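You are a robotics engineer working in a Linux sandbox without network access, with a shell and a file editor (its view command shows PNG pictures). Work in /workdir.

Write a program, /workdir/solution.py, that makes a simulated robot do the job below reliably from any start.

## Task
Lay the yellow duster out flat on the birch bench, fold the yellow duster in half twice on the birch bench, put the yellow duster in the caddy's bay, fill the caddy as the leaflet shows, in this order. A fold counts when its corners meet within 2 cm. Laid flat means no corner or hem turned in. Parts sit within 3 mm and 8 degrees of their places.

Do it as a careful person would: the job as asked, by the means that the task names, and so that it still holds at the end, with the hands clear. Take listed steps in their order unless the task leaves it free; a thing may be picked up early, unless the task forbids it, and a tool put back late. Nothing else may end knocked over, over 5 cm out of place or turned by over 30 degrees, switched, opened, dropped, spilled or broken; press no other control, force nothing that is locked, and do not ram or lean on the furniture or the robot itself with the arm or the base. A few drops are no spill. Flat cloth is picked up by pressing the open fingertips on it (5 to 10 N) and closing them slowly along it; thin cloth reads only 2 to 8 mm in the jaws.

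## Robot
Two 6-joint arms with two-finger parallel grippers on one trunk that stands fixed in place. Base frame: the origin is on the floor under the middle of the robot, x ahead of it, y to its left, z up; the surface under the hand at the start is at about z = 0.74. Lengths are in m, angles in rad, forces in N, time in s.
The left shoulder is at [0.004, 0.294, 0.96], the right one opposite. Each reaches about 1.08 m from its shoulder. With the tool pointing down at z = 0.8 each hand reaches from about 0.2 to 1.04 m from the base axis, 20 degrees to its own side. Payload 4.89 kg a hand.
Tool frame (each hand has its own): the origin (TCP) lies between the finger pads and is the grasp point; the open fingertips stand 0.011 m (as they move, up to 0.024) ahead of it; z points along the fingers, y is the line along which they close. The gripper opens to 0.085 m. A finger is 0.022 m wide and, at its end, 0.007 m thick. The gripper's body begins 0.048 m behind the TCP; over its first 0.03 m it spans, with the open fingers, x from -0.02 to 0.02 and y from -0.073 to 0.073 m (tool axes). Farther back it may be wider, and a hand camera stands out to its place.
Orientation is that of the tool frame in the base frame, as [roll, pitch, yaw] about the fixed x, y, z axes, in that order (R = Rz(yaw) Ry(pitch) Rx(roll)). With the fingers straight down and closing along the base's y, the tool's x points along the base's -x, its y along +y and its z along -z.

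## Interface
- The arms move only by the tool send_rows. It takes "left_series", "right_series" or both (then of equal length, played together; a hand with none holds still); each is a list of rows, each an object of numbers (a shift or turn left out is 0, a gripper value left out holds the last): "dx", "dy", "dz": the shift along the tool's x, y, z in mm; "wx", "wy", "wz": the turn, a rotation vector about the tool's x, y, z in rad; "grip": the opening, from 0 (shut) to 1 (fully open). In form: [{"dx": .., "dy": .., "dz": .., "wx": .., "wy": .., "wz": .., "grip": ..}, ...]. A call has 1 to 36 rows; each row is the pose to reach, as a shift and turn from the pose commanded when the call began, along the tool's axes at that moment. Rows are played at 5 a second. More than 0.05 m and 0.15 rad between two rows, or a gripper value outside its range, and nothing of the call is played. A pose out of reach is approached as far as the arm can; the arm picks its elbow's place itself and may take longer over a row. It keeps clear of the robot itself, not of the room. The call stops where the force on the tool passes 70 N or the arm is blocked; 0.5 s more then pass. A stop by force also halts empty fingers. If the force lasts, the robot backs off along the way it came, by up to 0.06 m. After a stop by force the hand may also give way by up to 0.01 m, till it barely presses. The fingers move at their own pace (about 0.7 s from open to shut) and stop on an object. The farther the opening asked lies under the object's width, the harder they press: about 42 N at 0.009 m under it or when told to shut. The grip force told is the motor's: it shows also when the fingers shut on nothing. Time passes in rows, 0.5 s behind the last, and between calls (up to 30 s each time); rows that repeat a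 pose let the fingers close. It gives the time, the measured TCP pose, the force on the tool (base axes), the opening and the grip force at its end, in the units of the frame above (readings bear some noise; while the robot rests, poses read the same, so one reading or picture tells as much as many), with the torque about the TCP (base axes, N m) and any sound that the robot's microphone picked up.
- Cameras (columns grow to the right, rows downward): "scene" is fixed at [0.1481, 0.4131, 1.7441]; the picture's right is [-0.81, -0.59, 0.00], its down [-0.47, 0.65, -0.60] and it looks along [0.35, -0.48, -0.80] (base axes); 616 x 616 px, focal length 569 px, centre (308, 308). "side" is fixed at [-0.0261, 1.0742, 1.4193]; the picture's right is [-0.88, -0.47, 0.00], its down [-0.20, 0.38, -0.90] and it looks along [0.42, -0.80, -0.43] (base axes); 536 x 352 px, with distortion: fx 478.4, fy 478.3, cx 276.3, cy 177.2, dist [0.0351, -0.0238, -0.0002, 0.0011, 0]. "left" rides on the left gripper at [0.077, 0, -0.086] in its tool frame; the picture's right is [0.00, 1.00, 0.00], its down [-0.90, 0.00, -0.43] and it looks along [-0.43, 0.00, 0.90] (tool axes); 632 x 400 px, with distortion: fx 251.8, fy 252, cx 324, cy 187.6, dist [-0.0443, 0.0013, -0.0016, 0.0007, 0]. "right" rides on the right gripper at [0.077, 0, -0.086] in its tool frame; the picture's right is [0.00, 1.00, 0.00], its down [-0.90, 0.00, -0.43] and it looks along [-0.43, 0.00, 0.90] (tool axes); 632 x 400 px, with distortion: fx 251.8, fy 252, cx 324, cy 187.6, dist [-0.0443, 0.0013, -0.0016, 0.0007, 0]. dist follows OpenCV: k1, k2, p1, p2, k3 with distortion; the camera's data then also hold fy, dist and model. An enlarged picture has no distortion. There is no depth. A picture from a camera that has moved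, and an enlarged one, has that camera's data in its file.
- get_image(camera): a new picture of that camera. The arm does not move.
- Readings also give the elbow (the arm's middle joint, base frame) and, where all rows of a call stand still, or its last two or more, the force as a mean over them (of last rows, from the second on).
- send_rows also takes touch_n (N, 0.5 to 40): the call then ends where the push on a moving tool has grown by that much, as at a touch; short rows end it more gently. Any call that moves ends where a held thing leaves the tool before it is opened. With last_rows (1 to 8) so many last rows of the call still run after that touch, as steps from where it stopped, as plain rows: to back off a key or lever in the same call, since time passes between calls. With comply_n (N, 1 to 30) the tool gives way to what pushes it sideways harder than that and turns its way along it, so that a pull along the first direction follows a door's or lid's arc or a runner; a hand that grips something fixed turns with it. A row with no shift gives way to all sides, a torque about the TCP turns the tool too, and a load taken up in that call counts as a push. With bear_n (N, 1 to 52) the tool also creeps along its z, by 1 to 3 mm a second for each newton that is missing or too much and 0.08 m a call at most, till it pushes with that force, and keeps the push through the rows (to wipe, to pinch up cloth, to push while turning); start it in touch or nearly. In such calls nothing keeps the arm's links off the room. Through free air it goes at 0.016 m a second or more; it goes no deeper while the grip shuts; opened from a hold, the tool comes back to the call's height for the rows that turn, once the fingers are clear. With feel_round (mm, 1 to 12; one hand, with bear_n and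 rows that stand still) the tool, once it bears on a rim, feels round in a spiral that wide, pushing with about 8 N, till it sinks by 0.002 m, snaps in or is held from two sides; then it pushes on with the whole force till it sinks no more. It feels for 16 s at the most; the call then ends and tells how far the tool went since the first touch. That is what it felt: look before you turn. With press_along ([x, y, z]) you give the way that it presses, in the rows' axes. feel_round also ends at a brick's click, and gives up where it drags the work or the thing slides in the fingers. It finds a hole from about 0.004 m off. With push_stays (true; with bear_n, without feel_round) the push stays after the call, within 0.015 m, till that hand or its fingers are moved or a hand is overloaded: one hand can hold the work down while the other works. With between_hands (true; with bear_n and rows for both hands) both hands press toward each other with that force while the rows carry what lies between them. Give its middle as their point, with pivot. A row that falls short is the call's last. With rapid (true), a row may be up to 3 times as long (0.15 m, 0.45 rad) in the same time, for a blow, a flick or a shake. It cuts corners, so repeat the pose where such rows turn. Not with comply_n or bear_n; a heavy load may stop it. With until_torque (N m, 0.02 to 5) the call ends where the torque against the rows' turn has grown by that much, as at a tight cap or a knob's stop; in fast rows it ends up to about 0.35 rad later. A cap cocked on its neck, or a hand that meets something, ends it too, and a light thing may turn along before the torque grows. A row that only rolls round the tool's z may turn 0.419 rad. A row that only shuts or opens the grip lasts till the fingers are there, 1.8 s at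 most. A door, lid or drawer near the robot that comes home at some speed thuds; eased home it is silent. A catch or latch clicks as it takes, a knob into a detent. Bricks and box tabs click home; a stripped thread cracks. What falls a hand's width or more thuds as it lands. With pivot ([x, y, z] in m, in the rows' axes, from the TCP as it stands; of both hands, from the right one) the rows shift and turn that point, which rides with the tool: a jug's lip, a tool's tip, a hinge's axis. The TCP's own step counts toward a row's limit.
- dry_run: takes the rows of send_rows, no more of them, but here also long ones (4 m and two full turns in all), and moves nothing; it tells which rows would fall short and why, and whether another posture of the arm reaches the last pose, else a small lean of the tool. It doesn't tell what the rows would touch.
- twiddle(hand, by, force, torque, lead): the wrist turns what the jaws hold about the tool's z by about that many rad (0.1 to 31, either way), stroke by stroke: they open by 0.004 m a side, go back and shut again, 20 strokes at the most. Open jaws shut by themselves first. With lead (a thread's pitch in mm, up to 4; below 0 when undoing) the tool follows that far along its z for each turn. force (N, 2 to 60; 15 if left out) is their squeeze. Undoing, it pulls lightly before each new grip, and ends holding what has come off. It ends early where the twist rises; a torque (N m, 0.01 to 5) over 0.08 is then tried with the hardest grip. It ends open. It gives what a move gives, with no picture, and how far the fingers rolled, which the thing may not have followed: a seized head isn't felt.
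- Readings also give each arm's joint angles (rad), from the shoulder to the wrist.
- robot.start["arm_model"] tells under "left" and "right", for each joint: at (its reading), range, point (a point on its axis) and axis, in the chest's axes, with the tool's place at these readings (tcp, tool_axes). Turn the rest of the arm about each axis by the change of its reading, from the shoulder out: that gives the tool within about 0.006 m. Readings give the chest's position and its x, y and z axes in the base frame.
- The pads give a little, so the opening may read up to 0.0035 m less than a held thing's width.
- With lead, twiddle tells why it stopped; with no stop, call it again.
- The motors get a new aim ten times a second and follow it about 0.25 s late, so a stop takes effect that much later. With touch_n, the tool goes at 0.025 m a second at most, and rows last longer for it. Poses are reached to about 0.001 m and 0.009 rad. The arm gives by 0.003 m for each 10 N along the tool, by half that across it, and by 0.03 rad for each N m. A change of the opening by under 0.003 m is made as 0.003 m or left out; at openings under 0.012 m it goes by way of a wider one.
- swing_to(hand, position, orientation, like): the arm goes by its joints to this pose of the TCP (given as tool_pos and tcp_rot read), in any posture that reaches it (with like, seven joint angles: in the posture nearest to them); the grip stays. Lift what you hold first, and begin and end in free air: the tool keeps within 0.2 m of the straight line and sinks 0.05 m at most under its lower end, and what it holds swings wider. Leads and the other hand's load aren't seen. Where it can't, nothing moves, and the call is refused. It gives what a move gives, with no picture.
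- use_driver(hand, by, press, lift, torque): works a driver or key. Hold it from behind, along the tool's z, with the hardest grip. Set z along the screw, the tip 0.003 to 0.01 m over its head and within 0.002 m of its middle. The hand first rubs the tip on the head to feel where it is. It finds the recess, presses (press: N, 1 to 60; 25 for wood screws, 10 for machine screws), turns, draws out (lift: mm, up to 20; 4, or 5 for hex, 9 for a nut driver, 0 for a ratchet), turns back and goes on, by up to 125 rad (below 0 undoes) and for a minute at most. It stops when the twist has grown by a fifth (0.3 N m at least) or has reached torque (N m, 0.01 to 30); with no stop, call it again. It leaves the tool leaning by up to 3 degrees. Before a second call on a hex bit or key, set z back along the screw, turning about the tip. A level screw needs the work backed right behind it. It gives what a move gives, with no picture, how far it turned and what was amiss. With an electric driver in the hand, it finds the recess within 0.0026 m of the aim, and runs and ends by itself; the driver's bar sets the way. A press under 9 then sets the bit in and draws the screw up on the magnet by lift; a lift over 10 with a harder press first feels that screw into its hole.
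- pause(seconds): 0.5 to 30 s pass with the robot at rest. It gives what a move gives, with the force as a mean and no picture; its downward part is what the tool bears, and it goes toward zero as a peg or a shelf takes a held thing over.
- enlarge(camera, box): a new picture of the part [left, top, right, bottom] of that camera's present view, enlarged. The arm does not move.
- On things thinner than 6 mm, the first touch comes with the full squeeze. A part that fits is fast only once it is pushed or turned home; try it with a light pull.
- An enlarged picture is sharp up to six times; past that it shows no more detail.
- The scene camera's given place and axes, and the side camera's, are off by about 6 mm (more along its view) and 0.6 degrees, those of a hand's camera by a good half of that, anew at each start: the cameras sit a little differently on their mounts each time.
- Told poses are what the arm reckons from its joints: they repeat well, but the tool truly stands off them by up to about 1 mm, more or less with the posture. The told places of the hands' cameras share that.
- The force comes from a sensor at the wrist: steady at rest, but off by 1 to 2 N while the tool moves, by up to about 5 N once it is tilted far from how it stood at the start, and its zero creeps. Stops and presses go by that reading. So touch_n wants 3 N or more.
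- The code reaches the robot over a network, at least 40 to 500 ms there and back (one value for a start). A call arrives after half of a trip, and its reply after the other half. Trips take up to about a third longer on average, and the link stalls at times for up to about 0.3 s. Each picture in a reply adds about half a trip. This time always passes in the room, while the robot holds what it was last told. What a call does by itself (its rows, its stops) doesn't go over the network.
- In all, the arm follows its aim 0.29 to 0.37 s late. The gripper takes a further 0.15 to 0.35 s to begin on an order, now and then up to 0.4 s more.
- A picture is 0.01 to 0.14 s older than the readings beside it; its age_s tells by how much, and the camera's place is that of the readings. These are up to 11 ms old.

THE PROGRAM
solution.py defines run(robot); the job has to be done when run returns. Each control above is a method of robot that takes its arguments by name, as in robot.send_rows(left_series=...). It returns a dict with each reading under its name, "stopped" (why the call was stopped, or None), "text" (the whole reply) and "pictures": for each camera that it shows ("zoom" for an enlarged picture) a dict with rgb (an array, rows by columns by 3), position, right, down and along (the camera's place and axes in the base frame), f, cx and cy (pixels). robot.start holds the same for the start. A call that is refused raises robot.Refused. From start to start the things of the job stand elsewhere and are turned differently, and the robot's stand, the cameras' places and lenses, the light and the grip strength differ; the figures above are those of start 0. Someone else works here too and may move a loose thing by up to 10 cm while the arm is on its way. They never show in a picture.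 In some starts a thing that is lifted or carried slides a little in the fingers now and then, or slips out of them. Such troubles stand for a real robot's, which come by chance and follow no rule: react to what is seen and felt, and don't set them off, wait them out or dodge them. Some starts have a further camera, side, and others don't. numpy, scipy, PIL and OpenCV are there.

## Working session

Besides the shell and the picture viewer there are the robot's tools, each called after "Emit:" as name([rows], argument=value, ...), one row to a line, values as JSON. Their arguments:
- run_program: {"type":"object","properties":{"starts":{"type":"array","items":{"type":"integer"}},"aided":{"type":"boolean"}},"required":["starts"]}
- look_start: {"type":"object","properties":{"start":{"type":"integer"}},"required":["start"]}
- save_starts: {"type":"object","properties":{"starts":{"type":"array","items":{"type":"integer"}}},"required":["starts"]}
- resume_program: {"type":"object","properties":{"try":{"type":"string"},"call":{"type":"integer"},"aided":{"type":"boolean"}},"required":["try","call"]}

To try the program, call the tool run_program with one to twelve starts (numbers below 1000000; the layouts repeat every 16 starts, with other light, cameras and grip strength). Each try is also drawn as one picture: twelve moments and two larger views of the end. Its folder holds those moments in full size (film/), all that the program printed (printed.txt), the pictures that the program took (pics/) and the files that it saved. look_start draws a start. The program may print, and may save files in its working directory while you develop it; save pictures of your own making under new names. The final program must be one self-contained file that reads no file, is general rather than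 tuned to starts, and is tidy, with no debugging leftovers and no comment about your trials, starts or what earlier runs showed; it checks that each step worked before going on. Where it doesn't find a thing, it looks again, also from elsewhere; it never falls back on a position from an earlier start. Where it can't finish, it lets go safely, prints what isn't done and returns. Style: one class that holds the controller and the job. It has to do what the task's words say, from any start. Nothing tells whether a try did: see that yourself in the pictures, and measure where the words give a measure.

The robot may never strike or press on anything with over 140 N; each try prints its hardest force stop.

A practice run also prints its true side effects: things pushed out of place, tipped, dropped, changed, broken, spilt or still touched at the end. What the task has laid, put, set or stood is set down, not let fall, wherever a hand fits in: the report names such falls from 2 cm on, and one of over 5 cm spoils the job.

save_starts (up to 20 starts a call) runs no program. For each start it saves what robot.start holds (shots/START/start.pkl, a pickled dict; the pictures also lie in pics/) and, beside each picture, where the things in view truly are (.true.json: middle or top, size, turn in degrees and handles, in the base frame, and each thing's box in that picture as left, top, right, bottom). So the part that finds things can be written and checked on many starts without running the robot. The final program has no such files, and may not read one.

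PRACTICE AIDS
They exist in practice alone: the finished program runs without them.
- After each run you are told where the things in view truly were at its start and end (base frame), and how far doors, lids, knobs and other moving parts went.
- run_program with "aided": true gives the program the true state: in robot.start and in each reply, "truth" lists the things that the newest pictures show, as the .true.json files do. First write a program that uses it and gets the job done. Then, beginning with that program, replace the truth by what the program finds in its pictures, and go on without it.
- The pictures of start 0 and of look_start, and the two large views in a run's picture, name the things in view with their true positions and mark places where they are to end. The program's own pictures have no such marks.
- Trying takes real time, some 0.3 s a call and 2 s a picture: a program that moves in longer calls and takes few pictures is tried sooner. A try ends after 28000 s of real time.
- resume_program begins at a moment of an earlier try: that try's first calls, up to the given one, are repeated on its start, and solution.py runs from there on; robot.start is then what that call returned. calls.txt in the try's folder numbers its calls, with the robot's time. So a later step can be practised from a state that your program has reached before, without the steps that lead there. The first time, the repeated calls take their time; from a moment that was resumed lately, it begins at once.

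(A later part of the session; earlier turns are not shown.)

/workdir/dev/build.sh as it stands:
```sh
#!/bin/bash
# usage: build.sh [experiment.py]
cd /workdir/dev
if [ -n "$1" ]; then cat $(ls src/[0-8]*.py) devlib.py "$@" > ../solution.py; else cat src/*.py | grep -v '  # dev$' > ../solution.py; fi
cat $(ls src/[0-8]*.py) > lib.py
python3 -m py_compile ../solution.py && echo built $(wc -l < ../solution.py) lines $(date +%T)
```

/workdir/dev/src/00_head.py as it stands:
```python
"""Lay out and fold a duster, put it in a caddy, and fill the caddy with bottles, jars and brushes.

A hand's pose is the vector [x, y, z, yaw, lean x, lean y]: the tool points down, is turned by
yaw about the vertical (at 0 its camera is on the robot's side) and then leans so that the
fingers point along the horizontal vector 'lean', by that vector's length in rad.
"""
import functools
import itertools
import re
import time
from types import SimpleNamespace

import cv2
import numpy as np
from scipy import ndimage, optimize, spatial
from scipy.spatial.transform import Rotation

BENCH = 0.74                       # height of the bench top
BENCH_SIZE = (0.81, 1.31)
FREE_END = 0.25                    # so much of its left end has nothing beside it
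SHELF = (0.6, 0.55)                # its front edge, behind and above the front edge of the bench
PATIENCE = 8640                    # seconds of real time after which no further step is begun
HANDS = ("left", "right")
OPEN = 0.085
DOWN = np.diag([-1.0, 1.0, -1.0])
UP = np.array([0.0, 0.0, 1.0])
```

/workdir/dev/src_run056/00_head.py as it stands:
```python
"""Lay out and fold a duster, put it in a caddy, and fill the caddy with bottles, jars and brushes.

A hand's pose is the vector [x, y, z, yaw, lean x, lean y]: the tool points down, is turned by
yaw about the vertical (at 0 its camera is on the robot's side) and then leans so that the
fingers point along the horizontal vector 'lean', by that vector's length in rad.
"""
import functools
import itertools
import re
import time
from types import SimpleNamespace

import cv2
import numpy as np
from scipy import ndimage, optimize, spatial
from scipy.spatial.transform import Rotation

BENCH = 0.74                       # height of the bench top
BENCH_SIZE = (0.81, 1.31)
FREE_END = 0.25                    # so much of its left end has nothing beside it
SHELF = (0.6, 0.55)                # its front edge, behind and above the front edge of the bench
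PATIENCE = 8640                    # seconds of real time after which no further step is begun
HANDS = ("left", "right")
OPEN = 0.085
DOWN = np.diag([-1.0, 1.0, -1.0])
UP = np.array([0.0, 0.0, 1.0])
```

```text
truly, at the start (base frame, m): yellow duster middle [0.517, 0.228, 0.756], its own corners [[0.521, 0.203, 0.744], [0.434, 0.223, 0.741], [0.528, 0.167, 0.766], [0.654, 0.203, 0.741]], 29% lying open; birch bench top [0.685, 0.02, 0.74], turned 90.0 degrees; caddy's bay top [0.417, -0.087, 0.747], turned 176.0 degrees; finishing caddy middle [0.421, -0.02, 0.754], turned 176.0 degrees; pine stain bottle middle [0.391, -0.357, 0.783], turned -82.0 degrees; cherry stain bottle middle [0.453, -0.412, 0.783], turned 93.0 degrees; mahogany stain bottle middle [0.458, -0.261, 0.783], turned -150.0 degrees; walnut stain bottle middle [0.558, -0.407, 0.783], turned 169.0 degrees; ebony stain bottle middle [0.488, -0.342, 0.783], turned -11.0 degrees; clear wax jar middle [0.376, -0.414, 0.772], turned 133.0 degrees; dark wax jar middle [0.593, -0.254, 0.772], turned -109.0 degrees; gilt cream jar middle [0.348, -0.249, 0.772], turned -50.0 degrees; stubby wax brush middle [0.583, -0.304, 0.81], turned -93.0 degrees; stubby wax brush middle [0.58, -0.368, 0.81], turned -93.0 degrees; caddy leaflet middle [0.786, 0.079, 0.873], turned -83.0 degrees; stain board middle [0.477, -0.331, 0.756], turned -93.0 degrees
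truly, at the end (base frame, m): yellow duster middle [0.415, -0.095, 0.751], its own corners [[0.357, -0.023, 0.761], [0.358, -0.028, 0.749], [0.354, -0.027, 0.748], [0.35, -0.043, 0.748]], 26% lying open; birch bench top [0.685, 0.02, 0.74], turned 90.0 degrees; caddy's bay top [0.417, -0.087, 0.747], turned 176.0 degrees; finishing caddy middle [0.421, -0.02, 0.754], turned 176.0 degrees; pine stain bottle middle [0.5, 0.03, 0.78], turned -11.0 degrees; cherry stain bottle middle [0.463, 0.032, 0.78], turned 104.0 degrees; mahogany stain bottle middle [0.425, 0.034, 0.78], turned -154.0 degrees; walnut stain bottle middle [0.387, 0.037, 0.78], turned 105.0 degrees; ebony stain bottle middle [0.349, 0.039, 0.78], turned 0.0 degrees; clear wax jar middle [0.478, 0.099, 0.769], turned 160.0 degrees; dark wax jar middle [0.429, 0.102, 0.769], turned -22.0 degrees; gilt cream jar middle [0.381, 0.105, 0.769], turned -53.0 degrees; stubby wax brush middle [0.342, 0.108, 0.807], turned -97.0 degrees; stubby wax brush middle [0.516, 0.096, 0.807], turned -36.0 degrees; stain board middle [0.477, -0.331, 0.756], turned -93.0 degrees; teal t-shirt middle [0.653, 0.545, 0.774], its own corners (two of the hem, then the upper outer ends) [[0.722, 0.545, 0.742], [0.666, 0.545, 0.741], [0.625, 0.639, 0.741], [0.712, 0.463, 0.745]], the middle of its top edge [0.561, 0.553, 0.742], 21% lying open
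Duster: 0 of 4 steps done; 27.7% of it shows, sides [ 57. 185. 226. 173.] mm.
Duster: 0 of 4 steps done; 58.6% of it shows, sides [143. 192. 256. 263.] mm.
Duster: 0 of 4 steps done; 54.8% of it shows, sides [152. 198. 268. 206.] mm.
Duster: 0 of 4 steps done; 71.2% of it shows, sides [237. 210. 249. 235.] mm.
Duster: 0 of 4 steps done; 72.8% of it shows, sides [202. 198. 274. 273.] mm.
Duster: 0 of 4 steps done; 85.7% of it shows, sides [252. 233. 260. 274.] mm.
Duster: 0 of 4 steps done; 77.8% of it shows, sides [247. 232. 223. 269.] mm.
Duster: 0 of 4 steps done; 89.1% of it shows, sides [259. 240. 272. 265.] mm.
Duster: 1 of 4 steps done; 97.0% of it shows, sides [273. 265. 276. 270.] mm.
Duster: 1 of 4 steps done; 96.5% of it shows, sides [270. 264. 269. 273.] mm.
Duster: 1 of 4 steps done; 96.5% of it shows, sides [270. 264. 269. 273.] mm.
Duster: 1 of 4 steps done; 96.5% of it shows, sides [270. 264. 269. 273.] mm.
Duster: 2 of 4 steps done; 49.9% of it shows, sides [134. 137. 275. 276.] mm.
Duster: 2 of 4 steps done; 47.7% of it shows, sides [135. 135. 263. 270.] mm.
Duster: 3 of 4 steps done; 25.0% of it shows, sides [135. 136. 139. 135.] mm.
Duster: 3 of 4 steps done; 24.8% of it shows, sides [134. 135. 137. 137.] mm.
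Duster: 3 of 4 steps done; 23.4% of it shows, sides [135. 120. 138. 136.] mm.
Duster: 3 of 4 steps done; 22.7% of it shows, sides [131. 116. 138. 137.] mm.
Looking again: the arms were stopped: hand out of reach, approached as far as the arm can: row 5 (row 5: the arm would meet the other arm; short by 0.005 m and 0.0 rad).
Duster: 4 of 4 steps done; 25.5% of it shows, sides [137. 138. 145. 133.] mm.
The duster lies folded in the bay and the caddy is filled.

start 1019: the program ran to its end; ended at 1689 s after 678 calls; force stops 0; side effects: none; picture: runs/056_start1019/film.png
truly, at the start (base frame, m): yellow duster middle [0.528, 0.302, 0.753], its own corners [[0.513, 0.263, 0.741], [0.453, 0.311, 0.741], [0.585, 0.351, 0.744], [0.662, 0.277, 0.741]], 25% lying open; birch bench top [0.685, 0.07, 0.74], turned 90.0 degrees; caddy's bay top [0.551, -0.001, 0.747], turned -94.0 degrees; finishing caddy middle [0.484, 0.004, 0.754], turned -94.0 degrees; pine stain bottle middle [0.568, -0.349, 0.783], turned 7.0 degrees; cherry stain bottle middle [0.529, -0.309, 0.783], turned 73.0 degrees; mahogany stain bottle middle [0.429, -0.133, 0.752], turned -179.0 degrees; walnut stain bottle middle [0.476, -0.352, 0.783], turned -165.0 degrees; ebony stain bottle middle [0.517, -0.165, 0.783], turned 54.0 degrees; clear wax jar middle [0.513, -0.24, 0.772], turned -127.0 degrees; dark wax jar middle [0.286, -0.264, 0.759], turned -88.0 degrees; gilt cream jar middle [0.43, -0.215, 0.772], turned -108.0 degrees; stubby wax brush middle [0.569, -0.231, 0.81], turned -89.0 degrees; stubby wax brush middle [0.57, -0.295, 0.81], turned -89.0 degrees; stain board middle [0.464, -0.266, 0.756], turned -89.0 degrees; caddy leaflet middle [0.777, -0.006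, 0.873], turned -88.0 degrees
truly, at the end (base frame, m): yellow duster middle [0.555, -0.002, 0.751], its own corners [[0.5, 0.063, 0.748], [0.492, 0.062, 0.748], [0.488, 0.066, 0.752], [0.506, 0.071, 0.748]], 26% lying open; birch bench top [0.685, 0.07, 0.74], turned 90.0 degrees; caddy's bay top [0.551, -0.001, 0.747], turned -94.0 degrees; finishing caddy middle [0.485, 0.004, 0.754], turned -94.0 degrees; pine stain bottle middle [0.435, 0.084, 0.78], turned 153.0 degrees; cherry stain bottle middle [0.433, 0.045, 0.78], turned 143.0 degrees; mahogany stain bottle middle [0.43, 0.008, 0.78], turned -128.0 degrees; walnut stain bottle middle [0.427, -0.03, 0.78], turned -64.0 degrees; ebony stain bottle middle [0.424, -0.068, 0.78], turned 140.0 degrees; clear wax jar middle [0.367, 0.061, 0.769], turned -41.0 degrees; dark wax jar middle [0.363, 0.014, 0.769], turned 172.0 degrees; gilt cream jar middle [0.359, -0.035, 0.769], turned -37.0 degrees; stubby wax brush middle [0.356, -0.073, 0.807], turned -2.0 degrees; stubby wax brush middle [0.369, 0.1, 0.807], turned 43.0 degrees; stain board middle [0.464, -0.266, 0.756], turned -89.0 degrees; teal t-shirt middle [0.653, 0.595, 0.774], its own corners (two of the hem, then the upper outer ends) [[0.722, 0.595, 0.742], [0.666, 0.595, 0.741], [0.625, 0.689, 0.741], [0.712, 0.513, 0.745]], the middle of its top edge [0.562, 0.601, 0.741], 21% lying open
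Duster: 0 of 4 steps done; 24.2% of it shows, sides [ 89. 100. 214. 200.] mm.
Duster: 0 of 4 steps done; 19.7% of it shows, sides [ 48.  87. 212. 243.] mm.
Duster: 0 of 4 steps done; 40.9% of it shows, sides [248.  45. 278. 229.] mm.
Duster: 0 of 4 steps done; 62.3% of it shows, sides [228. 124. 301. 259.] mm.
Duster: 0 of 4 steps done; 54.2% of it shows, sides [165. 162. 280. 251.] mm.
Looking again: the arms were stopped: hand out of reach, approached as far as the arm can: row 7 (row 7: the arm would meet the robot's body; short by 0.019 m and 0.0 rad).
Duster: 0 of 4 steps done; 26.2% of it shows, sides [111.  78. 206. 251.] mm.
Duster: 0 of 4 steps done; 51.1% of it shows, sides [325.  79. 316. 223.] mm.
Duster: 0 of 4 steps done; 67.6% of it shows, sides [143. 236. 275. 281.] mm.
Duster: 0 of 4 steps done; 77.9% of it shows, sides [234. 203. 260. 271.] mm.
Duster: 0 of 4 steps done; 79.5% of it shows, sides [239. 196. 269. 278.] mm.
Duster: 0 of 4 steps done; 68.0% of it shows, sides [203. 185. 270. 275.] mm.
Duster: 0 of 4 steps done; 94.2% of it shows, sides [265. 268. 277. 260.] mm.
Duster: 1 of 4 steps done; 96.5% of it shows, sides [267. 266. 270. 272.] mm.
Duster: 2 of 4 steps done; 49.7% of it shows, sides [136. 135. 271. 277.] mm.
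Duster: 2 of 4 steps done; 49.1% of it shows, sides [137. 135. 275. 267.] mm.
Duster: 3 of 4 steps done; 25.7% of it shows, sides [134. 139. 142. 141.] mm.
Duster: 3 of 4 steps done; 25.0% of it shows, sides [137. 128. 140. 141.] mm.
Duster: 4 of 4 steps done; 26.8% of it shows, sides [140. 143. 145. 139.] mm.
The duster lies folded in the bay and the caddy is filled.

start 1020: the program ran to its end; ended at 1350 s after 553 calls; force stops 0; side effects: none; picture: runs/056_start1020/film.png
truly, at the start (base frame, m): yellow duster middle [0.584, 0.229, 0.755], its own corners [[0.583, 0.206, 0.754], [0.502, 0.213, 0.741], [0.584, 0.167, 0.746], [0.725, 0.216, 0.741]], 27% lying open; birch bench top [0.785, 0.02, 0.74], turned 90.0 degrees; caddy's bay top [0.632, 0.006, 0.747], turned -86.0 degrees; finishing caddy middle [0.565, 0.001, 0.754], turned -86.0 degrees; pine stain bottle middle [0.52, -0.235, 0.783], turned -125.0 degrees; cherry stain bottle middle [0.611, -0.418, 0.783], turned -132.0 degrees; mahogany stain bottle middle [0.403, -0.246, 0.752], turned -87.0 degrees; walnut stain bottle middle [0.547, -0.319, 0.783], turned -106.0 degrees; ebony stain bottle middle [0.707, -0.392, 0.783], turned -41.0 degrees; clear wax jar middle [0.457, -0.322, 0.772], turned -129.0 degrees; dark wax jar middle [0.633, -0.228, 0.772], turned 153.0 degrees; gilt cream jar middle [0.629, -0.333, 0.772], turned -144.0 degrees; stubby wax brush middle [0.679, -0.285, 0.81], turned -87.0 degrees; stubby wax brush middle [0.682, -0.349, 0.81], turned -87.0 degrees; stain board middle [0.575, -0.322, 0.756], turned -87.0 degrees; caddy leaflet middle [0.928, -0.005, 0.873], turned -85.0 degrees
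truly, at the end (base frame, m): yellow duster middle [0.635, -0.002, 0.75], its own corners [[0.579, -0.072, 0.749], [0.575, -0.07, 0.762], [0.574, -0.068, 0.748], [0.582, -0.076, 0.748]], 26% lying open; birch bench top [0.785, 0.02, 0.74], turned 90.0 degrees; caddy's bay top [0.634, 0.004, 0.747], turned -86.0 degrees; finishing caddy middle [0.567, -0.001, 0.754], turned -86.0 degrees; pine stain bottle middle [0.507, 0.071, 0.78], turned -31.0 degrees; cherry stain bottle middle [0.51, 0.033, 0.78], turned -23.0 degrees; mahogany stain bottle middle [0.512, -0.005, 0.78], turned -164.0 degrees; walnut stain bottle middle [0.516, -0.043, 0.78], turned -12.0 degrees; ebony stain bottle middle [0.518, -0.081, 0.78], turned 98.0 degrees; clear wax jar middle [0.442, 0.038, 0.769], turned -34.0 degrees; dark wax jar middle [0.446, -0.009, 0.769], turned -98.0 degrees; gilt cream jar middle [0.449, -0.058, 0.769], turned -50.0 degrees; stubby wax brush middle [0.452, -0.096, 0.807], turned 29.0 degrees; stubby wax brush middle [0.44, 0.078, 0.807], turned 64.0 degrees; stain board middle [0.575, -0.322, 0.756], turned -87.0 degrees
Duster: 0 of 4 steps done; 25.6% of it shows, sides [ 84. 141. 219. 168.] mm.
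Duster: 0 of 4 steps done; 25.3% of it shows, sides [ 94.  45. 293. 282.] mm.
Duster: 0 of 4 steps done; 46.1% of it shows, sides [ 82. 196. 270. 295.] mm.
Duster: 0 of 4 steps done; 74.9% of it shows, sides [202. 224. 278. 257.] mm.
Duster: 0 of 4 steps done; 74.0% of it shows, sides [215. 192. 273. 274.] mm.
Duster: 1 of 4 steps done; 97.4% of it shows, sides [271. 270. 274. 268.] mm.
Duster: 1 of 4 steps done; 97.4% of it shows, sides [267. 271. 273. 269.] mm.
Duster: 1 of 4 steps done; 97.5% of it shows, sides [268. 272. 273. 269.] mm.
Duster: 1 of 4 steps done; 97.5% of it shows, sides [267. 272. 273. 269.] mm.
Duster: 2 of 4 steps done; 49.6% of it shows, sides [133. 136. 274. 274.] mm.
Duster: 2 of 4 steps done; 49.1% of it shows, sides [134. 136. 270. 274.] mm.
Duster: 3 of 4 steps done; 25.6% of it shows, sides [140. 135. 137. 139.] mm.
Duster: 3 of 4 steps done; 25.4% of it shows, sides [138. 134. 138. 139.] mm.
Duster: 4 of 4 steps done; 26.1% of it shows, sides [138. 140. 140. 142.] mm.
The duster lies folded in the bay and the caddy is filled.

start 1021: the program ran to its end; ended at 1699 s after 665 calls; force stops 0; side effects: none; picture: runs/056_start1021/film.png
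truly, at the start (base frame, m): yellow duster middle [0.498, 0.248, 0.759], its own corners [[0.512, 0.235, 0.741], [0.418, 0.231, 0.741], [0.429, 0.172, 0.748], [0.63, 0.217, 0.741]], 31% lying open; birch bench top [0.735, 0.02, 0.74], turned 90.0 degrees; caddy's bay top [0.571, 0.089, 0.747], turned -35.0 degrees; finishing caddy middle [0.532, 0.035, 0.754], turned -35.0 degrees; pine stain bottle middle [0.349, -0.236, 0.752], turned -91.0 degrees; cherry stain bottle middle [0.456, -0.35, 0.783], turned -90.0 degrees; mahogany stain bottle middle [0.493, -0.315, 0.783], turned 179.0 degrees; walnut stain bottle middle [0.408, -0.319, 0.783], turned -178.0 degrees; ebony stain bottle middle [0.456, -0.227, 0.783], turned 2.0 degrees; clear wax jar middle [0.394, -0.378, 0.772], turned -23.0 degrees; dark wax jar middle [0.52, -0.369, 0.772], turned -146.0 degrees; gilt cream jar middle [0.649, -0.392, 0.772], turned 92.0 degrees; stubby wax brush middle [0.63, -0.288, 0.81], turned -90.0 degrees; stubby wax brush middle [0.63, -0.352, 0.81], turned -90.0 degrees; caddy leaflet middle [0.858, 0.037, 0.873], turned -91.0 degrees; stain board middle [0.525, -0.32, 0.756], turned -90.0 degrees
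truly, at the end (base frame, m): yellow duster middle [0.529, 0.395, 0.747], its own corners [[0.53, 0.453, 0.776], [0.411, 0.38, 0.748], [0.393, 0.398, 0.746], [0.602, 0.322, 0.767]], 35% lying open; birch bench top [0.735, 0.02, 0.74], turned 90.0 degrees; caddy's bay top [0.57, 0.089, 0.747], turned -35.0 degrees; finishing caddy middle [0.532, 0.035, 0.754], turned -35.0 degrees; pine stain bottle middle [0.349, -0.236, 0.752], turned -91.0 degrees; cherry stain bottle middle [0.456, -0.35, 0.783], turned -90.0 degrees; mahogany stain bottle middle [0.493, -0.315, 0.783], turned 179.0 degrees; walnut stain bottle middle [0.408, -0.319, 0.783], turned -178.0 degrees; ebony stain bottle middle [0.456, -0.227, 0.783], turned 2.0 degrees; clear wax jar middle [0.394, -0.378, 0.772], turned -23.0 degrees; dark wax jar middle [0.52, -0.369, 0.772], turned -146.0 degrees; gilt cream jar middle [0.649, -0.392, 0.772], turned 92.0 degrees; stubby wax brush middle [0.63, -0.288, 0.81], turned -90.0 degrees; stubby wax brush middle [0.63, -0.352, 0.81], turned -90.0 degrees; stain board middle [0.525, -0.32, 0.756], turned -90.0 degrees
m.
Duster: 0 of 4 steps done; 73.7% of it shows, sides [187. 244. 267. 258.] mm.
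Duster: 0 of 4 steps done; 69.7% of it shows, sides [188. 205. 267. 267.] mm.
Duster: 0 of 4 steps done; 69.6% of it shows, sides [196. 218. 273. 240.] mm.
Duster: 0 of 4 steps done; 74.5% of it shows, sides [139. 273. 291. 276.] mm.
Duster: 0 of 4 steps done; 94.8% of it shows, sides [258. 268. 272. 268.] mm.
Duster: 0 of 4 steps done; 95.4% of it shows, sides [258. 270. 274. 268.] mm.
Duster: 0 of 4 steps done; 87.5% of it shows, sides [247. 239. 271. 271.] mm.
Duster: 0 of 4 steps done; 87.5% of it shows, sides [249. 239. 271. 266.] mm.
Duster: 0 of 4 steps done; 87.7% of it shows, sides [245. 240. 269. 275.] mm.
Duster: 0 of 4 steps done; 81.2% of it shows, sides [260. 206. 274. 271.] mm.
Duster: 0 of 4 steps done; 92.1% of it shows, sides [279. 243. 277. 262.] mm.
Duster: 0 of 4 steps done; 81.9% of it shows, sides [232. 223. 274. 259.] mm.
Duster: 0 of 4 steps done; 83.5% of it shows, sides [231. 236. 270. 262.] mm.
Duster: 0 of 4 steps done; 92.5% of it shows, sides [279. 251. 282. 251.] mm.
Duster: 0 of 4 steps done; 92.6% of it shows, sides [278. 252. 283. 249.] mm.
Duster: 0 of 4 steps done; 93.4% of it shows, sides [250. 274. 269. 272.] mm.
Duster: 0 of 4 steps done; 95.4% of it shows, sides [266. 269. 269. 270.] mm.
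Duster: 1 of 4 steps done; 96.9% of it shows, sides [266. 273. 275. 267.] mm.
Duster: 1 of 4 steps done; 96.6% of it shows, sides [267. 270. 271. 267.] mm.
Duster: 2 of 4 steps done; 49.3% of it shows, sides [133. 136. 275. 272.] mm.
Duster: 2 of 4 steps done; 48.9% of it shows, sides [135. 134. 271. 273.] mm.
Duster: 3 of 4 steps done; 25.3% of it shows, sides [137. 138. 137. 138.] mm.
Duster: 3 of 4 steps done; 23.8% of it shows, sides [131. 128. 137. 137.] mm.
Duster: 0 of 4 steps done; 29.7% of it shows, sides [123. 219. 102. 259.] mm.
Duster: 0 of 4 steps done; 33.2% of it shows, sides [134.  95. 282. 194.] mm.
Not done: the duster isn't laid flat; the duster isn't folded; the duster isn't folded a second time; the duster isn't in the bay; the pine stain bottle isn't in its socket; the cherry stain bottle isn't in its socket; the mahogany stain bottle isn't in its socket; the walnut stain bottle isn't in its socket; the ebony stain bottle isn't in its socket; the clear wax jar isn't in its socket; the dark wax jar isn't in its socket; the gilt cream jar isn't in its socket; the first brush isn't in its socket; the second brush isn't in its socket.

start 1022: the program ran to its end; ended at 1299 s after 588 calls; force stops 0; side effects: none; picture: runs/056_start1022/film.png
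truly, at the start (base frame, m): yellow duster middle [0.65, 0.231, 0.756], its own corners [[0.653, 0.195, 0.749], [0.565, 0.22, 0.741], [0.632, 0.14, 0.751], [0.796, 0.227, 0.741]], 29% lying open; birch bench top [0.785, 0.02, 0.74], turned 90.0 degrees; caddy's bay top [0.667, -0.062, 0.747], turned -90.0 degrees; finishing caddy middle [0.6, -0.062, 0.754], turned -90.0 degrees; pine stain bottle middle [0.609, -0.249, 0.783], turned -172.0 degrees; cherry stain bottle middle [0.563, -0.245, 0.783], turned 16.0 degrees; mahogany stain bottle middle [0.445, -0.238, 0.783], turned 47.0 degrees; walnut stain bottle middle [0.449, -0.4, 0.783], turned -153.0 degrees; ebony stain bottle middle [0.653, -0.403, 0.783], turned -72.0 degrees; clear wax jar middle [0.554, -0.467, 0.759], turned -180.0 degrees; dark wax jar middle [0.447, -0.296, 0.772], turned -40.0 degrees; gilt cream jar middle [0.762, -0.36, 0.759], turned 141.0 degrees; stubby wax brush middle [0.68, -0.288, 0.81], turned -90.0 degrees; stubby wax brush middle [0.68, -0.352, 0.81], turned -90.0 degrees; stain board middle [0.575, -0.32, 0.756], turned -90.0 degrees
truly, at the end (base frame, m): yellow duster middle [0.661, -0.079, 0.75], its own corners [[0.594, -0.019, 0.748], [0.6, -0.014, 0.75], [0.6, -0.007, 0.755], [0.598, -0.014, 0.754]], 26% lying open; birch bench top [0.785, 0.02, 0.74], turned 90.0 degrees; caddy's bay top [0.664, -0.08, 0.747], turned -93.0 degrees; finishing caddy middle [0.597, -0.077, 0.754], turned -93.0 degrees; pine stain bottle middle [0.546, 0.001, 0.78], turned -82.0 degrees; cherry stain bottle middle [0.544, -0.037, 0.78], turned 102.0 degrees; mahogany stain bottle middle [0.542, -0.075, 0.78], turned 75.0 degrees; walnut stain bottle middle [0.54, -0.113,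 0.78], turned -51.0 degrees; ebony stain bottle middle [0.539, -0.151, 0.78], turned -30.0 degrees; clear wax jar middle [0.477, -0.024, 0.769], turned -111.0 degrees; dark wax jar middle [0.475, -0.072, 0.769], turned 48.0 degrees; gilt cream jar middle [0.473, -0.12, 0.769], turned 117.0 degrees; stubby wax brush middle [0.471, -0.158, 0.807], turned -2.0 degrees; stubby wax brush middle [0.479, 0.015, 0.807], turned 47.0 degrees; stain board middle [0.575, -0.32, 0.756], turned -90.0 degrees
Duster: 0 of 4 steps done; 28.4% of it shows, sides [  3. 286. 175. 226.] mm.
Duster: 0 of 4 steps done; 70.1% of it shows, sides [187. 207. 272. 260.] mm.
Duster: 0 of 4 steps done; 81.0% of it shows, sides [210. 234. 272. 273.] mm.
Duster: 0 of 4 steps done; 80.1% of it shows, sides [213. 239. 267. 268.] mm.
Duster: 0 of 4 steps done; 79.4% of it shows, sides [233. 206. 271. 272.] mm.
Duster: 0 of 4 steps done; 79.4% of it shows, sides [234. 212. 268. 268.] mm.
Duster: 0 of 4 steps done; 94.7% of it shows, sides [279. 254. 265. 280.] mm.
Duster: 0 of 4 steps done; 97.3% of it shows, sides [266. 273. 280. 266.] mm.
Duster: 1 of 4 steps done; 97.5% of it shows, sides [266. 272. 271. 271.] mm.
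Duster: 1 of 4 steps done; 98.3% of it shows, sides [267. 273. 274. 271.] mm.
Duster: 2 of 4 steps done; 50.1% of it shows, sides [136. 136. 276. 274.] mm.
Duster: 2 of 4 steps done; 48.3% of it shows, sides [136. 135. 261. 272.] mm.
Duster: 3 of 4 steps done; 25.5% of it shows, sides [137. 137. 140. 137.] mm.
Duster: 3 of 4 steps done; 24.9% of it shows, sides [134. 134. 140. 137.] mm.
Duster: 4 of 4 steps done; 26.4% of it shows, sides [139. 138. 141. 142.] mm.
The duster lies folded in the bay and the caddy is filled.

start 1023: the program ran to its end; ended at 1003 s after 473 calls; force stops 0; side effects: none; picture: runs/056_start1023/film.png
truly, at the start (base frame, m): yellow duster middle [0.599, 0.35, 0.756], its own corners [[0.588, 0.31, 0.741], [0.511, 0.343, 0.741], [0.551, 0.268, 0.773], [0.739, 0.335, 0.741]], 29% lying open; birch bench top [0.735, 0.07, 0.74], turned 90.0 degrees; caddy's bay top [0.602, 0.043, 0.747], turned -99.0 degrees; finishing caddy middle [0.536, 0.053, 0.754], turned -99.0 degrees; pine stain bottle middle [0.648, -0.205, 0.783], turned -121.0 degrees; cherry stain bottle middle [0.427, -0.345, 0.783], turned 84.0 degrees; mahogany stain bottle middle [0.4, -0.224, 0.783], turned 73.0 degrees; walnut stain bottle middle [0.562, -0.301, 0.783], turned -120.0 degrees; ebony stain bottle middle [0.549, -0.364, 0.783], turned -178.0 degrees; clear wax jar middle [0.39, -0.279, 0.772], turned -5.0 degrees; dark wax jar middle [0.555, -0.193, 0.772], turned 19.0 degrees; gilt cream jar middle [0.481, -0.27, 0.772], turned -93.0 degrees; stubby wax brush middle [0.622, -0.245, 0.81], turned -93.0 degrees; stubby wax brush middle [0.619, -0.309, 0.81], turned -93.0 degrees; stain board middle [0.516, -0.272, 0.756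], turned -93.0 degrees; caddy leaflet middle [0.857, 0.058, 0.873], turned -98.0 degrees
truly, at the end (base frame, m): yellow duster middle [0.601, 0.047, 0.752], its own corners [[0.529, 0.001, 0.755], [0.53, -0.009, 0.748], [0.534, -0.017, 0.751], [0.529, 0.0, 0.756]], 26% lying open; birch bench top [0.735, 0.07, 0.74], turned 90.0 degrees; caddy's bay top [0.602, 0.043, 0.747], turned -99.0 degrees; finishing caddy middle [0.536, 0.053, 0.754], turned -99.0 degrees; pine stain bottle middle [0.493, 0.137, 0.78], turned -85.0 degrees; cherry stain bottle middle [0.487, 0.099, 0.78], turned -180.0 degrees; mahogany stain bottle middle [0.482, 0.061, 0.78], turned 94.0 degrees; walnut stain bottle middle [0.476, 0.023, 0.78], turned -54.0 degrees; ebony stain bottle middle [0.47, -0.014, 0.78], turned -83.0 degrees; clear wax jar middle [0.422, 0.118, 0.769], turned 76.0 degrees; dark wax jar middle [0.415, 0.071, 0.769], turned 85.0 degrees; gilt cream jar middle [0.408, 0.023, 0.769], turned -12.0 degrees; stubby wax brush middle [0.402, -0.015, 0.807], turned -12.0 degrees; stubby wax brush middle [0.428, 0.157, 0.807], turned 49.0 degrees; stain board middle [0.516, -0.272, 0.756], turned -93.0 degrees
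Duster: 0 of 4 steps done; 27.8% of it shows, sides [599.   1. 545. 134.] mm.
Duster: 0 of 4 steps done; 87.6% of it shows, sides [241. 241. 268. 275.] mm.
Duster: 0 of 4 steps done; 88.4% of it shows, sides [246. 246. 266. 271.] mm.
Duster: 0 of 4 steps done; 91.0% of it shows, sides [267. 238. 272. 270.] mm.
Duster: 0 of 4 steps done; 94.1% of it shows, sides [278. 254. 269. 273.] mm.
Duster: 1 of 4 steps done; 96.5% of it shows, sides [272. 262. 274. 269.] mm.
Looking again: the arms were stopped: hand out of reach, approached as far as the arm can: row 5 (row 5: joint 3 at its end (1 is at the shoulder); short by 0.011 m and 0.0 rad).
Duster: 2 of 4 steps done; 49.9% of it shows, sides [136. 135. 276. 276.] mm.
Duster: 2 of 4 steps done; 48.6% of it shows, sides [135. 135. 267. 276.] mm.
Duster: 3 of 4 steps done; 25.2% of it shows, sides [138. 136. 136. 140.] mm.
Duster: 3 of 4 steps done; 25.0% of it shows, sides [136. 134. 137. 139.] mm.
Duster: 3 of 4 steps done; 23.6% of it shows, sides [126. 130. 136. 140.] mm.
Duster: 4 of 4 steps done; 25.4% of it shows, sides [142. 133. 138. 140.] mm.
The duster lies folded in the bay and the caddy is filled.

start 1024: the program ran to its end; ended at 1092 s after 504 calls; force stops 0; side effects: none; picture: runs/056_start1024/film.png
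truly, at the start (base frame, m): yellow duster middle [0.462, 0.335, 0.758], its own corners [[0.462, 0.3, 0.741], [0.361, 0.348, 0.751], [0.391, 0.267, 0.77], [0.593, 0.308, 0.741]], 29% lying open; birch bench top [0.685, 0.07, 0.74], turned 90.0 degrees; caddy's bay top [0.522, 0.104, 0.747], turned -40.0 degrees; finishing caddy middle [0.479, 0.053, 0.754], turned -40.0 degrees; pine stain bottle middle [0.529, -0.273, 0.783], turned -105.0 degrees; cherry stain bottle middle [0.431, -0.407, 0.752], turned 2.0 degrees; mahogany stain bottle middle [0.37, -0.171, 0.783], turned -170.0 degrees; walnut stain bottle middle [0.302, -0.306, 0.752], turned -90.0 degrees; ebony stain bottle middle [0.435, -0.335, 0.783], turned 109.0 degrees; clear wax jar middle [0.374, -0.246, 0.772], turned -3.0 degrees; dark wax jar middle [0.51, -0.205, 0.772], turned -90.0 degrees; gilt cream jar middle [0.44, -0.27, 0.772], turned -90.0 degrees; stubby wax brush middle [0.58, -0.238, 0.81], turned -90.0 degrees; stubby wax brush middle [0.58, -0.302, 0.81], turned -90.0 degrees; caddy leaflet middle [0.799, 0.127, 0.873], turned -97.0 degrees; stain board middle [0.475, -0.27, 0.756], turned -90.0 degrees
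truly, at the end (base frame, m): yellow duster middle [0.519, 0.104, 0.75], its own corners [[0.426, 0.101, 0.757], [0.425, 0.093, 0.755], [0.428, 0.093, 0.75], [0.43, 0.096, 0.748]], 27% lying open; birch bench top [0.685, 0.07, 0.74], turned 90.0 degrees; caddy's bay top [0.522, 0.104, 0.747], turned -40.0 degrees; finishing caddy middle [0.479, 0.053, 0.754], turned -40.0 degrees; pine stain bottle middle [0.385, 0.059, 0.78], turned -142.0 degrees; cherry stain bottle middle [0.414, 0.034, 0.78], turned -51.0 degrees; mahogany stain bottle middle [0.443, 0.01, 0.78], turned 135.0 degrees; walnut stain bottle middle [0.472, -0.014, 0.78], turned 40.0 degrees; ebony stain bottle middle [0.501, -0.039, 0.78], turned 84.0 degrees; clear wax jar middle [0.363, -0.011, 0.769], turned -43.0 degrees; dark wax jar middle [0.4, -0.041, 0.769], turned -145.0 degrees; gilt cream jar middle [0.437, -0.072, 0.769], turned -130.0 degrees; stubby wax brush middle [0.467, -0.097, 0.807], turned -130.0 degrees; stubby wax brush middle [0.334, 0.015, 0.807], turned -108.0 degrees; stain board middle [0.475, -0.27, 0.756], turned -90.0 degrees; teal t-shirt middle [0.654, 0.595, 0.774], its own corners (two of the hem, then the upper outer ends) [[0.723, 0.595, 0.742], [0.666, 0.595, 0.741], [0.625, 0.689, 0.741], [0.713, 0.513, 0.745]], the middle of its top edge [0.563, 0.6, 0.741], 21% lying open
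Duster: 0 of 4 steps done; 27.5% of it shows, sides [108. 153. 182. 171.] mm.
Duster: 0 of 4 steps done; 45.8% of it shows, sides [ 37. 241. 250. 296.] mm.
Duster: 0 of 4 steps done; 81.3% of it shows, sides [214. 247. 253. 279.] mm.
Duster: 1 of 4 steps done; 97.3% of it shows, sides [273. 268. 275. 267.] mm.
Duster: 1 of 4 steps done; 98.2% of it shows, sides [273. 270. 275. 269.] mm.
Duster: 2 of 4 steps done; 50.0% of it shows, sides [136. 137. 274. 274.] mm.
Duster: 2 of 4 steps done; 48.8% of it shows, sides [136. 136. 281. 262.] mm.
Duster: 3 of 4 steps done; 25.2% of it shows, sides [137. 135. 139. 138.] mm.
Duster: 3 of 4 steps done; 24.9% of it shows, sides [133. 137. 136. 139.] mm.
Duster: 3 of 4 steps done; 23.3% of it shows, sides [131. 122. 136. 140.] mm.
Duster: 4 of 4 steps done; 26.4% of it shows, sides [142. 139. 136. 146.] mm.
The duster lies folded in the bay and the caddy is filled.
```

```bash
cd /workdir/dev; cp ../solution.py sol_056.py; sed -i 's/^PATIENCE = 8640   /PATIENCE = 26000  /' src/00_head.py; ./build.sh; timeout 20 python3 - <<'EOF'
import numpy as np
C={1013:[[0.595,-0.032,0.756],[0.603,-0.039,0.753],[0.604,-0.037,0.751],[0.614,-0.017,0.747]],
1015:[[0.425,0.066,0.748],[0.422,0.071,0.751],[0.418,0.069,0.752],[0.42,0.055,0.748]],
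1017:[[0.57,-0.086,0.753],[0.569,-0.086,0.763],[0.568,-0.083,0.75],[0.568,-0.089,0.752]],
1018:[[0.357,-0.023,0.761],[0.358,-0.028,0.749],[0.354,-0.027,0.748],[0.35,-0.043,0.748]],
1019:[[0.5,0.063,0.748],[0.492,0.062,0.748],[0.488,0.066,0.752],[0.506,0.071,0.748]],
1020:[[0.579,-0.072,0.749],[0.575,-0.07,0.762],[0.574,-0.068,0.748],[0.582,-0.076,0.748]],
1022:[[0.594,-0.019,0.748],[0.6,-0.014,0.75],[0.6,-0.007,0.755],[0.598,-0.014,0.754]],
1023:[[0.529,0.001,0.755],[0.53,-0.009,0.748],[0.534,-0.017,0.751],[0.529,0.0,0.756]],
1024:[[0.426,0.101,0.757],[0.425,0.093,0.755],[0.428,0.093,0.75],[0.43,0.096,0.748]]}
for k,c in C.items():
    c=np.array(c); d=c[:,None]-c; print(k,'3d %.1f 2d %.1f'%(1000*np.linalg.norm(d,axis=-1).max(),1000*np.linalg.norm(d[...,:2],axis=-1).max()))
EOF
cd ../runs; tail -45 056_start1013/calls.txt | tr '\n' ';'; grep -h "Looking\|Stopped" 056_*/printed.txt | cut -c1-200 | sort | uniq -c; grep -c "^Duster" 056_*/printed.txt | tr '\n' ' '; sed -n '/^def arm_balls/,/^def /p' ../dev/src/10_geom.py
```

```text
built 2025 lines 12:26:43
1013 3d 25.8 2d 24.6
1015 3d 16.4 2d 16.1
1017 3d 13.4 2d 6.0
1018 3d 24.9 2d 21.2
1019 3d 19.1 2d 18.7
1020 3d 16.8 2d 11.3
1022 3d 15.1 2d 13.4
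1023 3d 19.1 2d 18.7
1024 3d 11.0 2d 8.2
318 803.2 s send_rows;319 803.5 s enlarge;320 806.7 s send_rows;321 807.0 s enlarge;322 809.9 s send_rows;323 810.1 s enlarge;324 814.8 s send_rows;325 815.2 s enlarge;326 817.8 s send_rows;327 818.1 s enlarge;328 826.9 s send_rows;329 829.6 s send_rows;330 831.4 s send_rows;331 832.8 s send_rows;332 836.7 s send_rows;333 837.9 s send_rows;334 841.8 s send_rows;335 846.7 s send_rows;336 848.5 s send_rows;337 850.2 s send_rows;338 858.0 s send_rows;339 858.4 s enlarge;340 861.6 s send_rows;341 861.9 s enlarge;342 865.1 s send_rows;343 865.4 s enlarge;344 873.5 s send_rows;345 873.8 s enlarge;346 876.9 s send_rows;347 877.2 s enlarge;348 880.1 s send_rows;349 880.5 s enlarge;350 885.1 s send_rows;351 885.4 s enlarge;352 887.9 s send_rows;353 888.2 s enlarge;354 894.0 s send_rows;355 896.8 s send_rows;356 898.5 s send_rows;357 899.9 s send_rows;358 903.4 s send_rows;359 904.7 s send_rows;360 906.3 s send_rows;361 907.4 s send_rows;362 909.0 s send_rows;      2 Looking again for the mahogany stain bottle: the arm didn't get to its goal: hand out of reach, approached as far as the arm can: row 12 (row 12: the arm would meet the other arm; short by 0.004 m and
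      1 Looking again for the mahogany stain bottle: the arm didn't get to its goal: hand out of reach, approached as far as the arm can: row 12 (row 12: the arm would meet the other arm; short by 0.011 m and
      1 Looking again: the arms were stopped: hand out of reach, approached as far as the arm can: row 4 (row 4: joint 3 at its end (1 is at the shoulder); short by 0.007 m and 0.0 rad).
      1 Looking again: the arms were stopped: hand out of reach, approached as far as the arm can: row 5 (row 5: joint 3 at its end (1 is at the shoulder); short by 0.011 m and 0.0 rad).
      1 Looking again: the arms were stopped: hand out of reach, approached as far as the arm can: row 5 (row 5: the arm would meet the other arm; short by 0.005 m and 0.0 rad).
      1 Looking again: the arms were stopped: hand out of reach, approached as far as the arm can: row 7 (row 7: the arm would meet the robot's body; short by 0.019 m and 0.0 rad).
      2 Stopped: the arm didn't get to its goal: hand out of reach, approached as far as the arm can: row 3 (row 3: the arm would meet the other arm; short by 0.001 m and 0.07 rad).
056_start1013/printed.txt:10 056_start1014/printed.txt:29 056_start1015/printed.txt:9 056_start1016/printed.txt:28 056_start1017/printed.txt:15 056_start1018/printed.txt:19 056_start1019/printed.txt:18 056_start1020/printed.txt:14 056_start1021/printed.txt:28 056_start1022/printed.txt:15 056_start1023/printed.txt:12 056_start1024/printed.txt:11 def arm_balls(shoulder, poses):
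    """Balls that cover the arm at each pose, their radii, and how far each pose is within reach.

    The arm is solved in the posture that it starts in, with the elbow up.
    """
    side = np.sign(shoulder[1])
    axes = axes_of(poses)
    along = axes[:, :, 2]
    wrist = poses[:, :3] - 0.242 * along
    span = length(wrist[:, :2] - shoulder[:2])
    pan = heading(wrist[:, :2] - shoulder[:2]) + side * np.arcsin(np.minimum(0.134 / span, 1))
    ahead = at_height(way(pan), 0.0)
    inward = -side * np.cross(UP, ahead)
    link = unit(np.cross(along, -side * inward))
    knuckle = wrist - 0.1 * link
    out, up = np.sum((knuckle - shoulder) * ahead, 1), knuckle[:, 2] - shoulder[2]
    reach = np.hypot(out, up)
    rise = np.arctan2(up, out) + np.arccos(np.clip((0.425 ** 2 + reach ** 2 - 0.392 ** 2) / (0.85 * reach), -1, 1))
    elbow = shoulder + 0.425 * (np.cos(rise)[:, None] * ahead + np.sin(rise)[:, None] * UP)
    forearm_end = knuckle - 0.134 * inward
    roll = np.arctan2(np.sum(np.cross(link, axes[:, :, 0]) * along, 1), -np.sum(link * axes[:, :, 0], 1))
    within = np.min([0.806 - reach, reach - 0.162 + 0.65 * np.minimum(up, 0), out - 0.07, span - 0.19,
                     knuckle[:, 0] - 0.11, (2.98 - np.abs(roll)) * 0.1], 0)
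    capsules = [(shoulder + 0.04 * inward, shoulder + 0.16 * inward, 0.062, 3),
                (shoulder + 0.138 * inward, elbow + 0.138 * inward, 0.052, 8),
                (elbow + 0.15 * inward, elbow + 0.02 * inward, 0.06, 3),
                (elbow + 0.007 * inward, forearm_end + 0.007 * inward, 0.041, 10),
                (forearm_end - 0.013 * inward, knuckle, 0.046, 5),
                (knuckle - 0.02 * link, wrist, 0.042, 4),
                (wrist - 0.02 * along, wrist + 0.09 * along, 0.043, 4)]
    centres = np.stack([a + (b - a) * t for a, b, _, n in capsules for t in np.linspace(0, 1, n)], 1)
    return centres, np.array([r for _, _, r, n in capsules for _ in range(n)]), within


def box_gap(points, centre, yaw, half):
```

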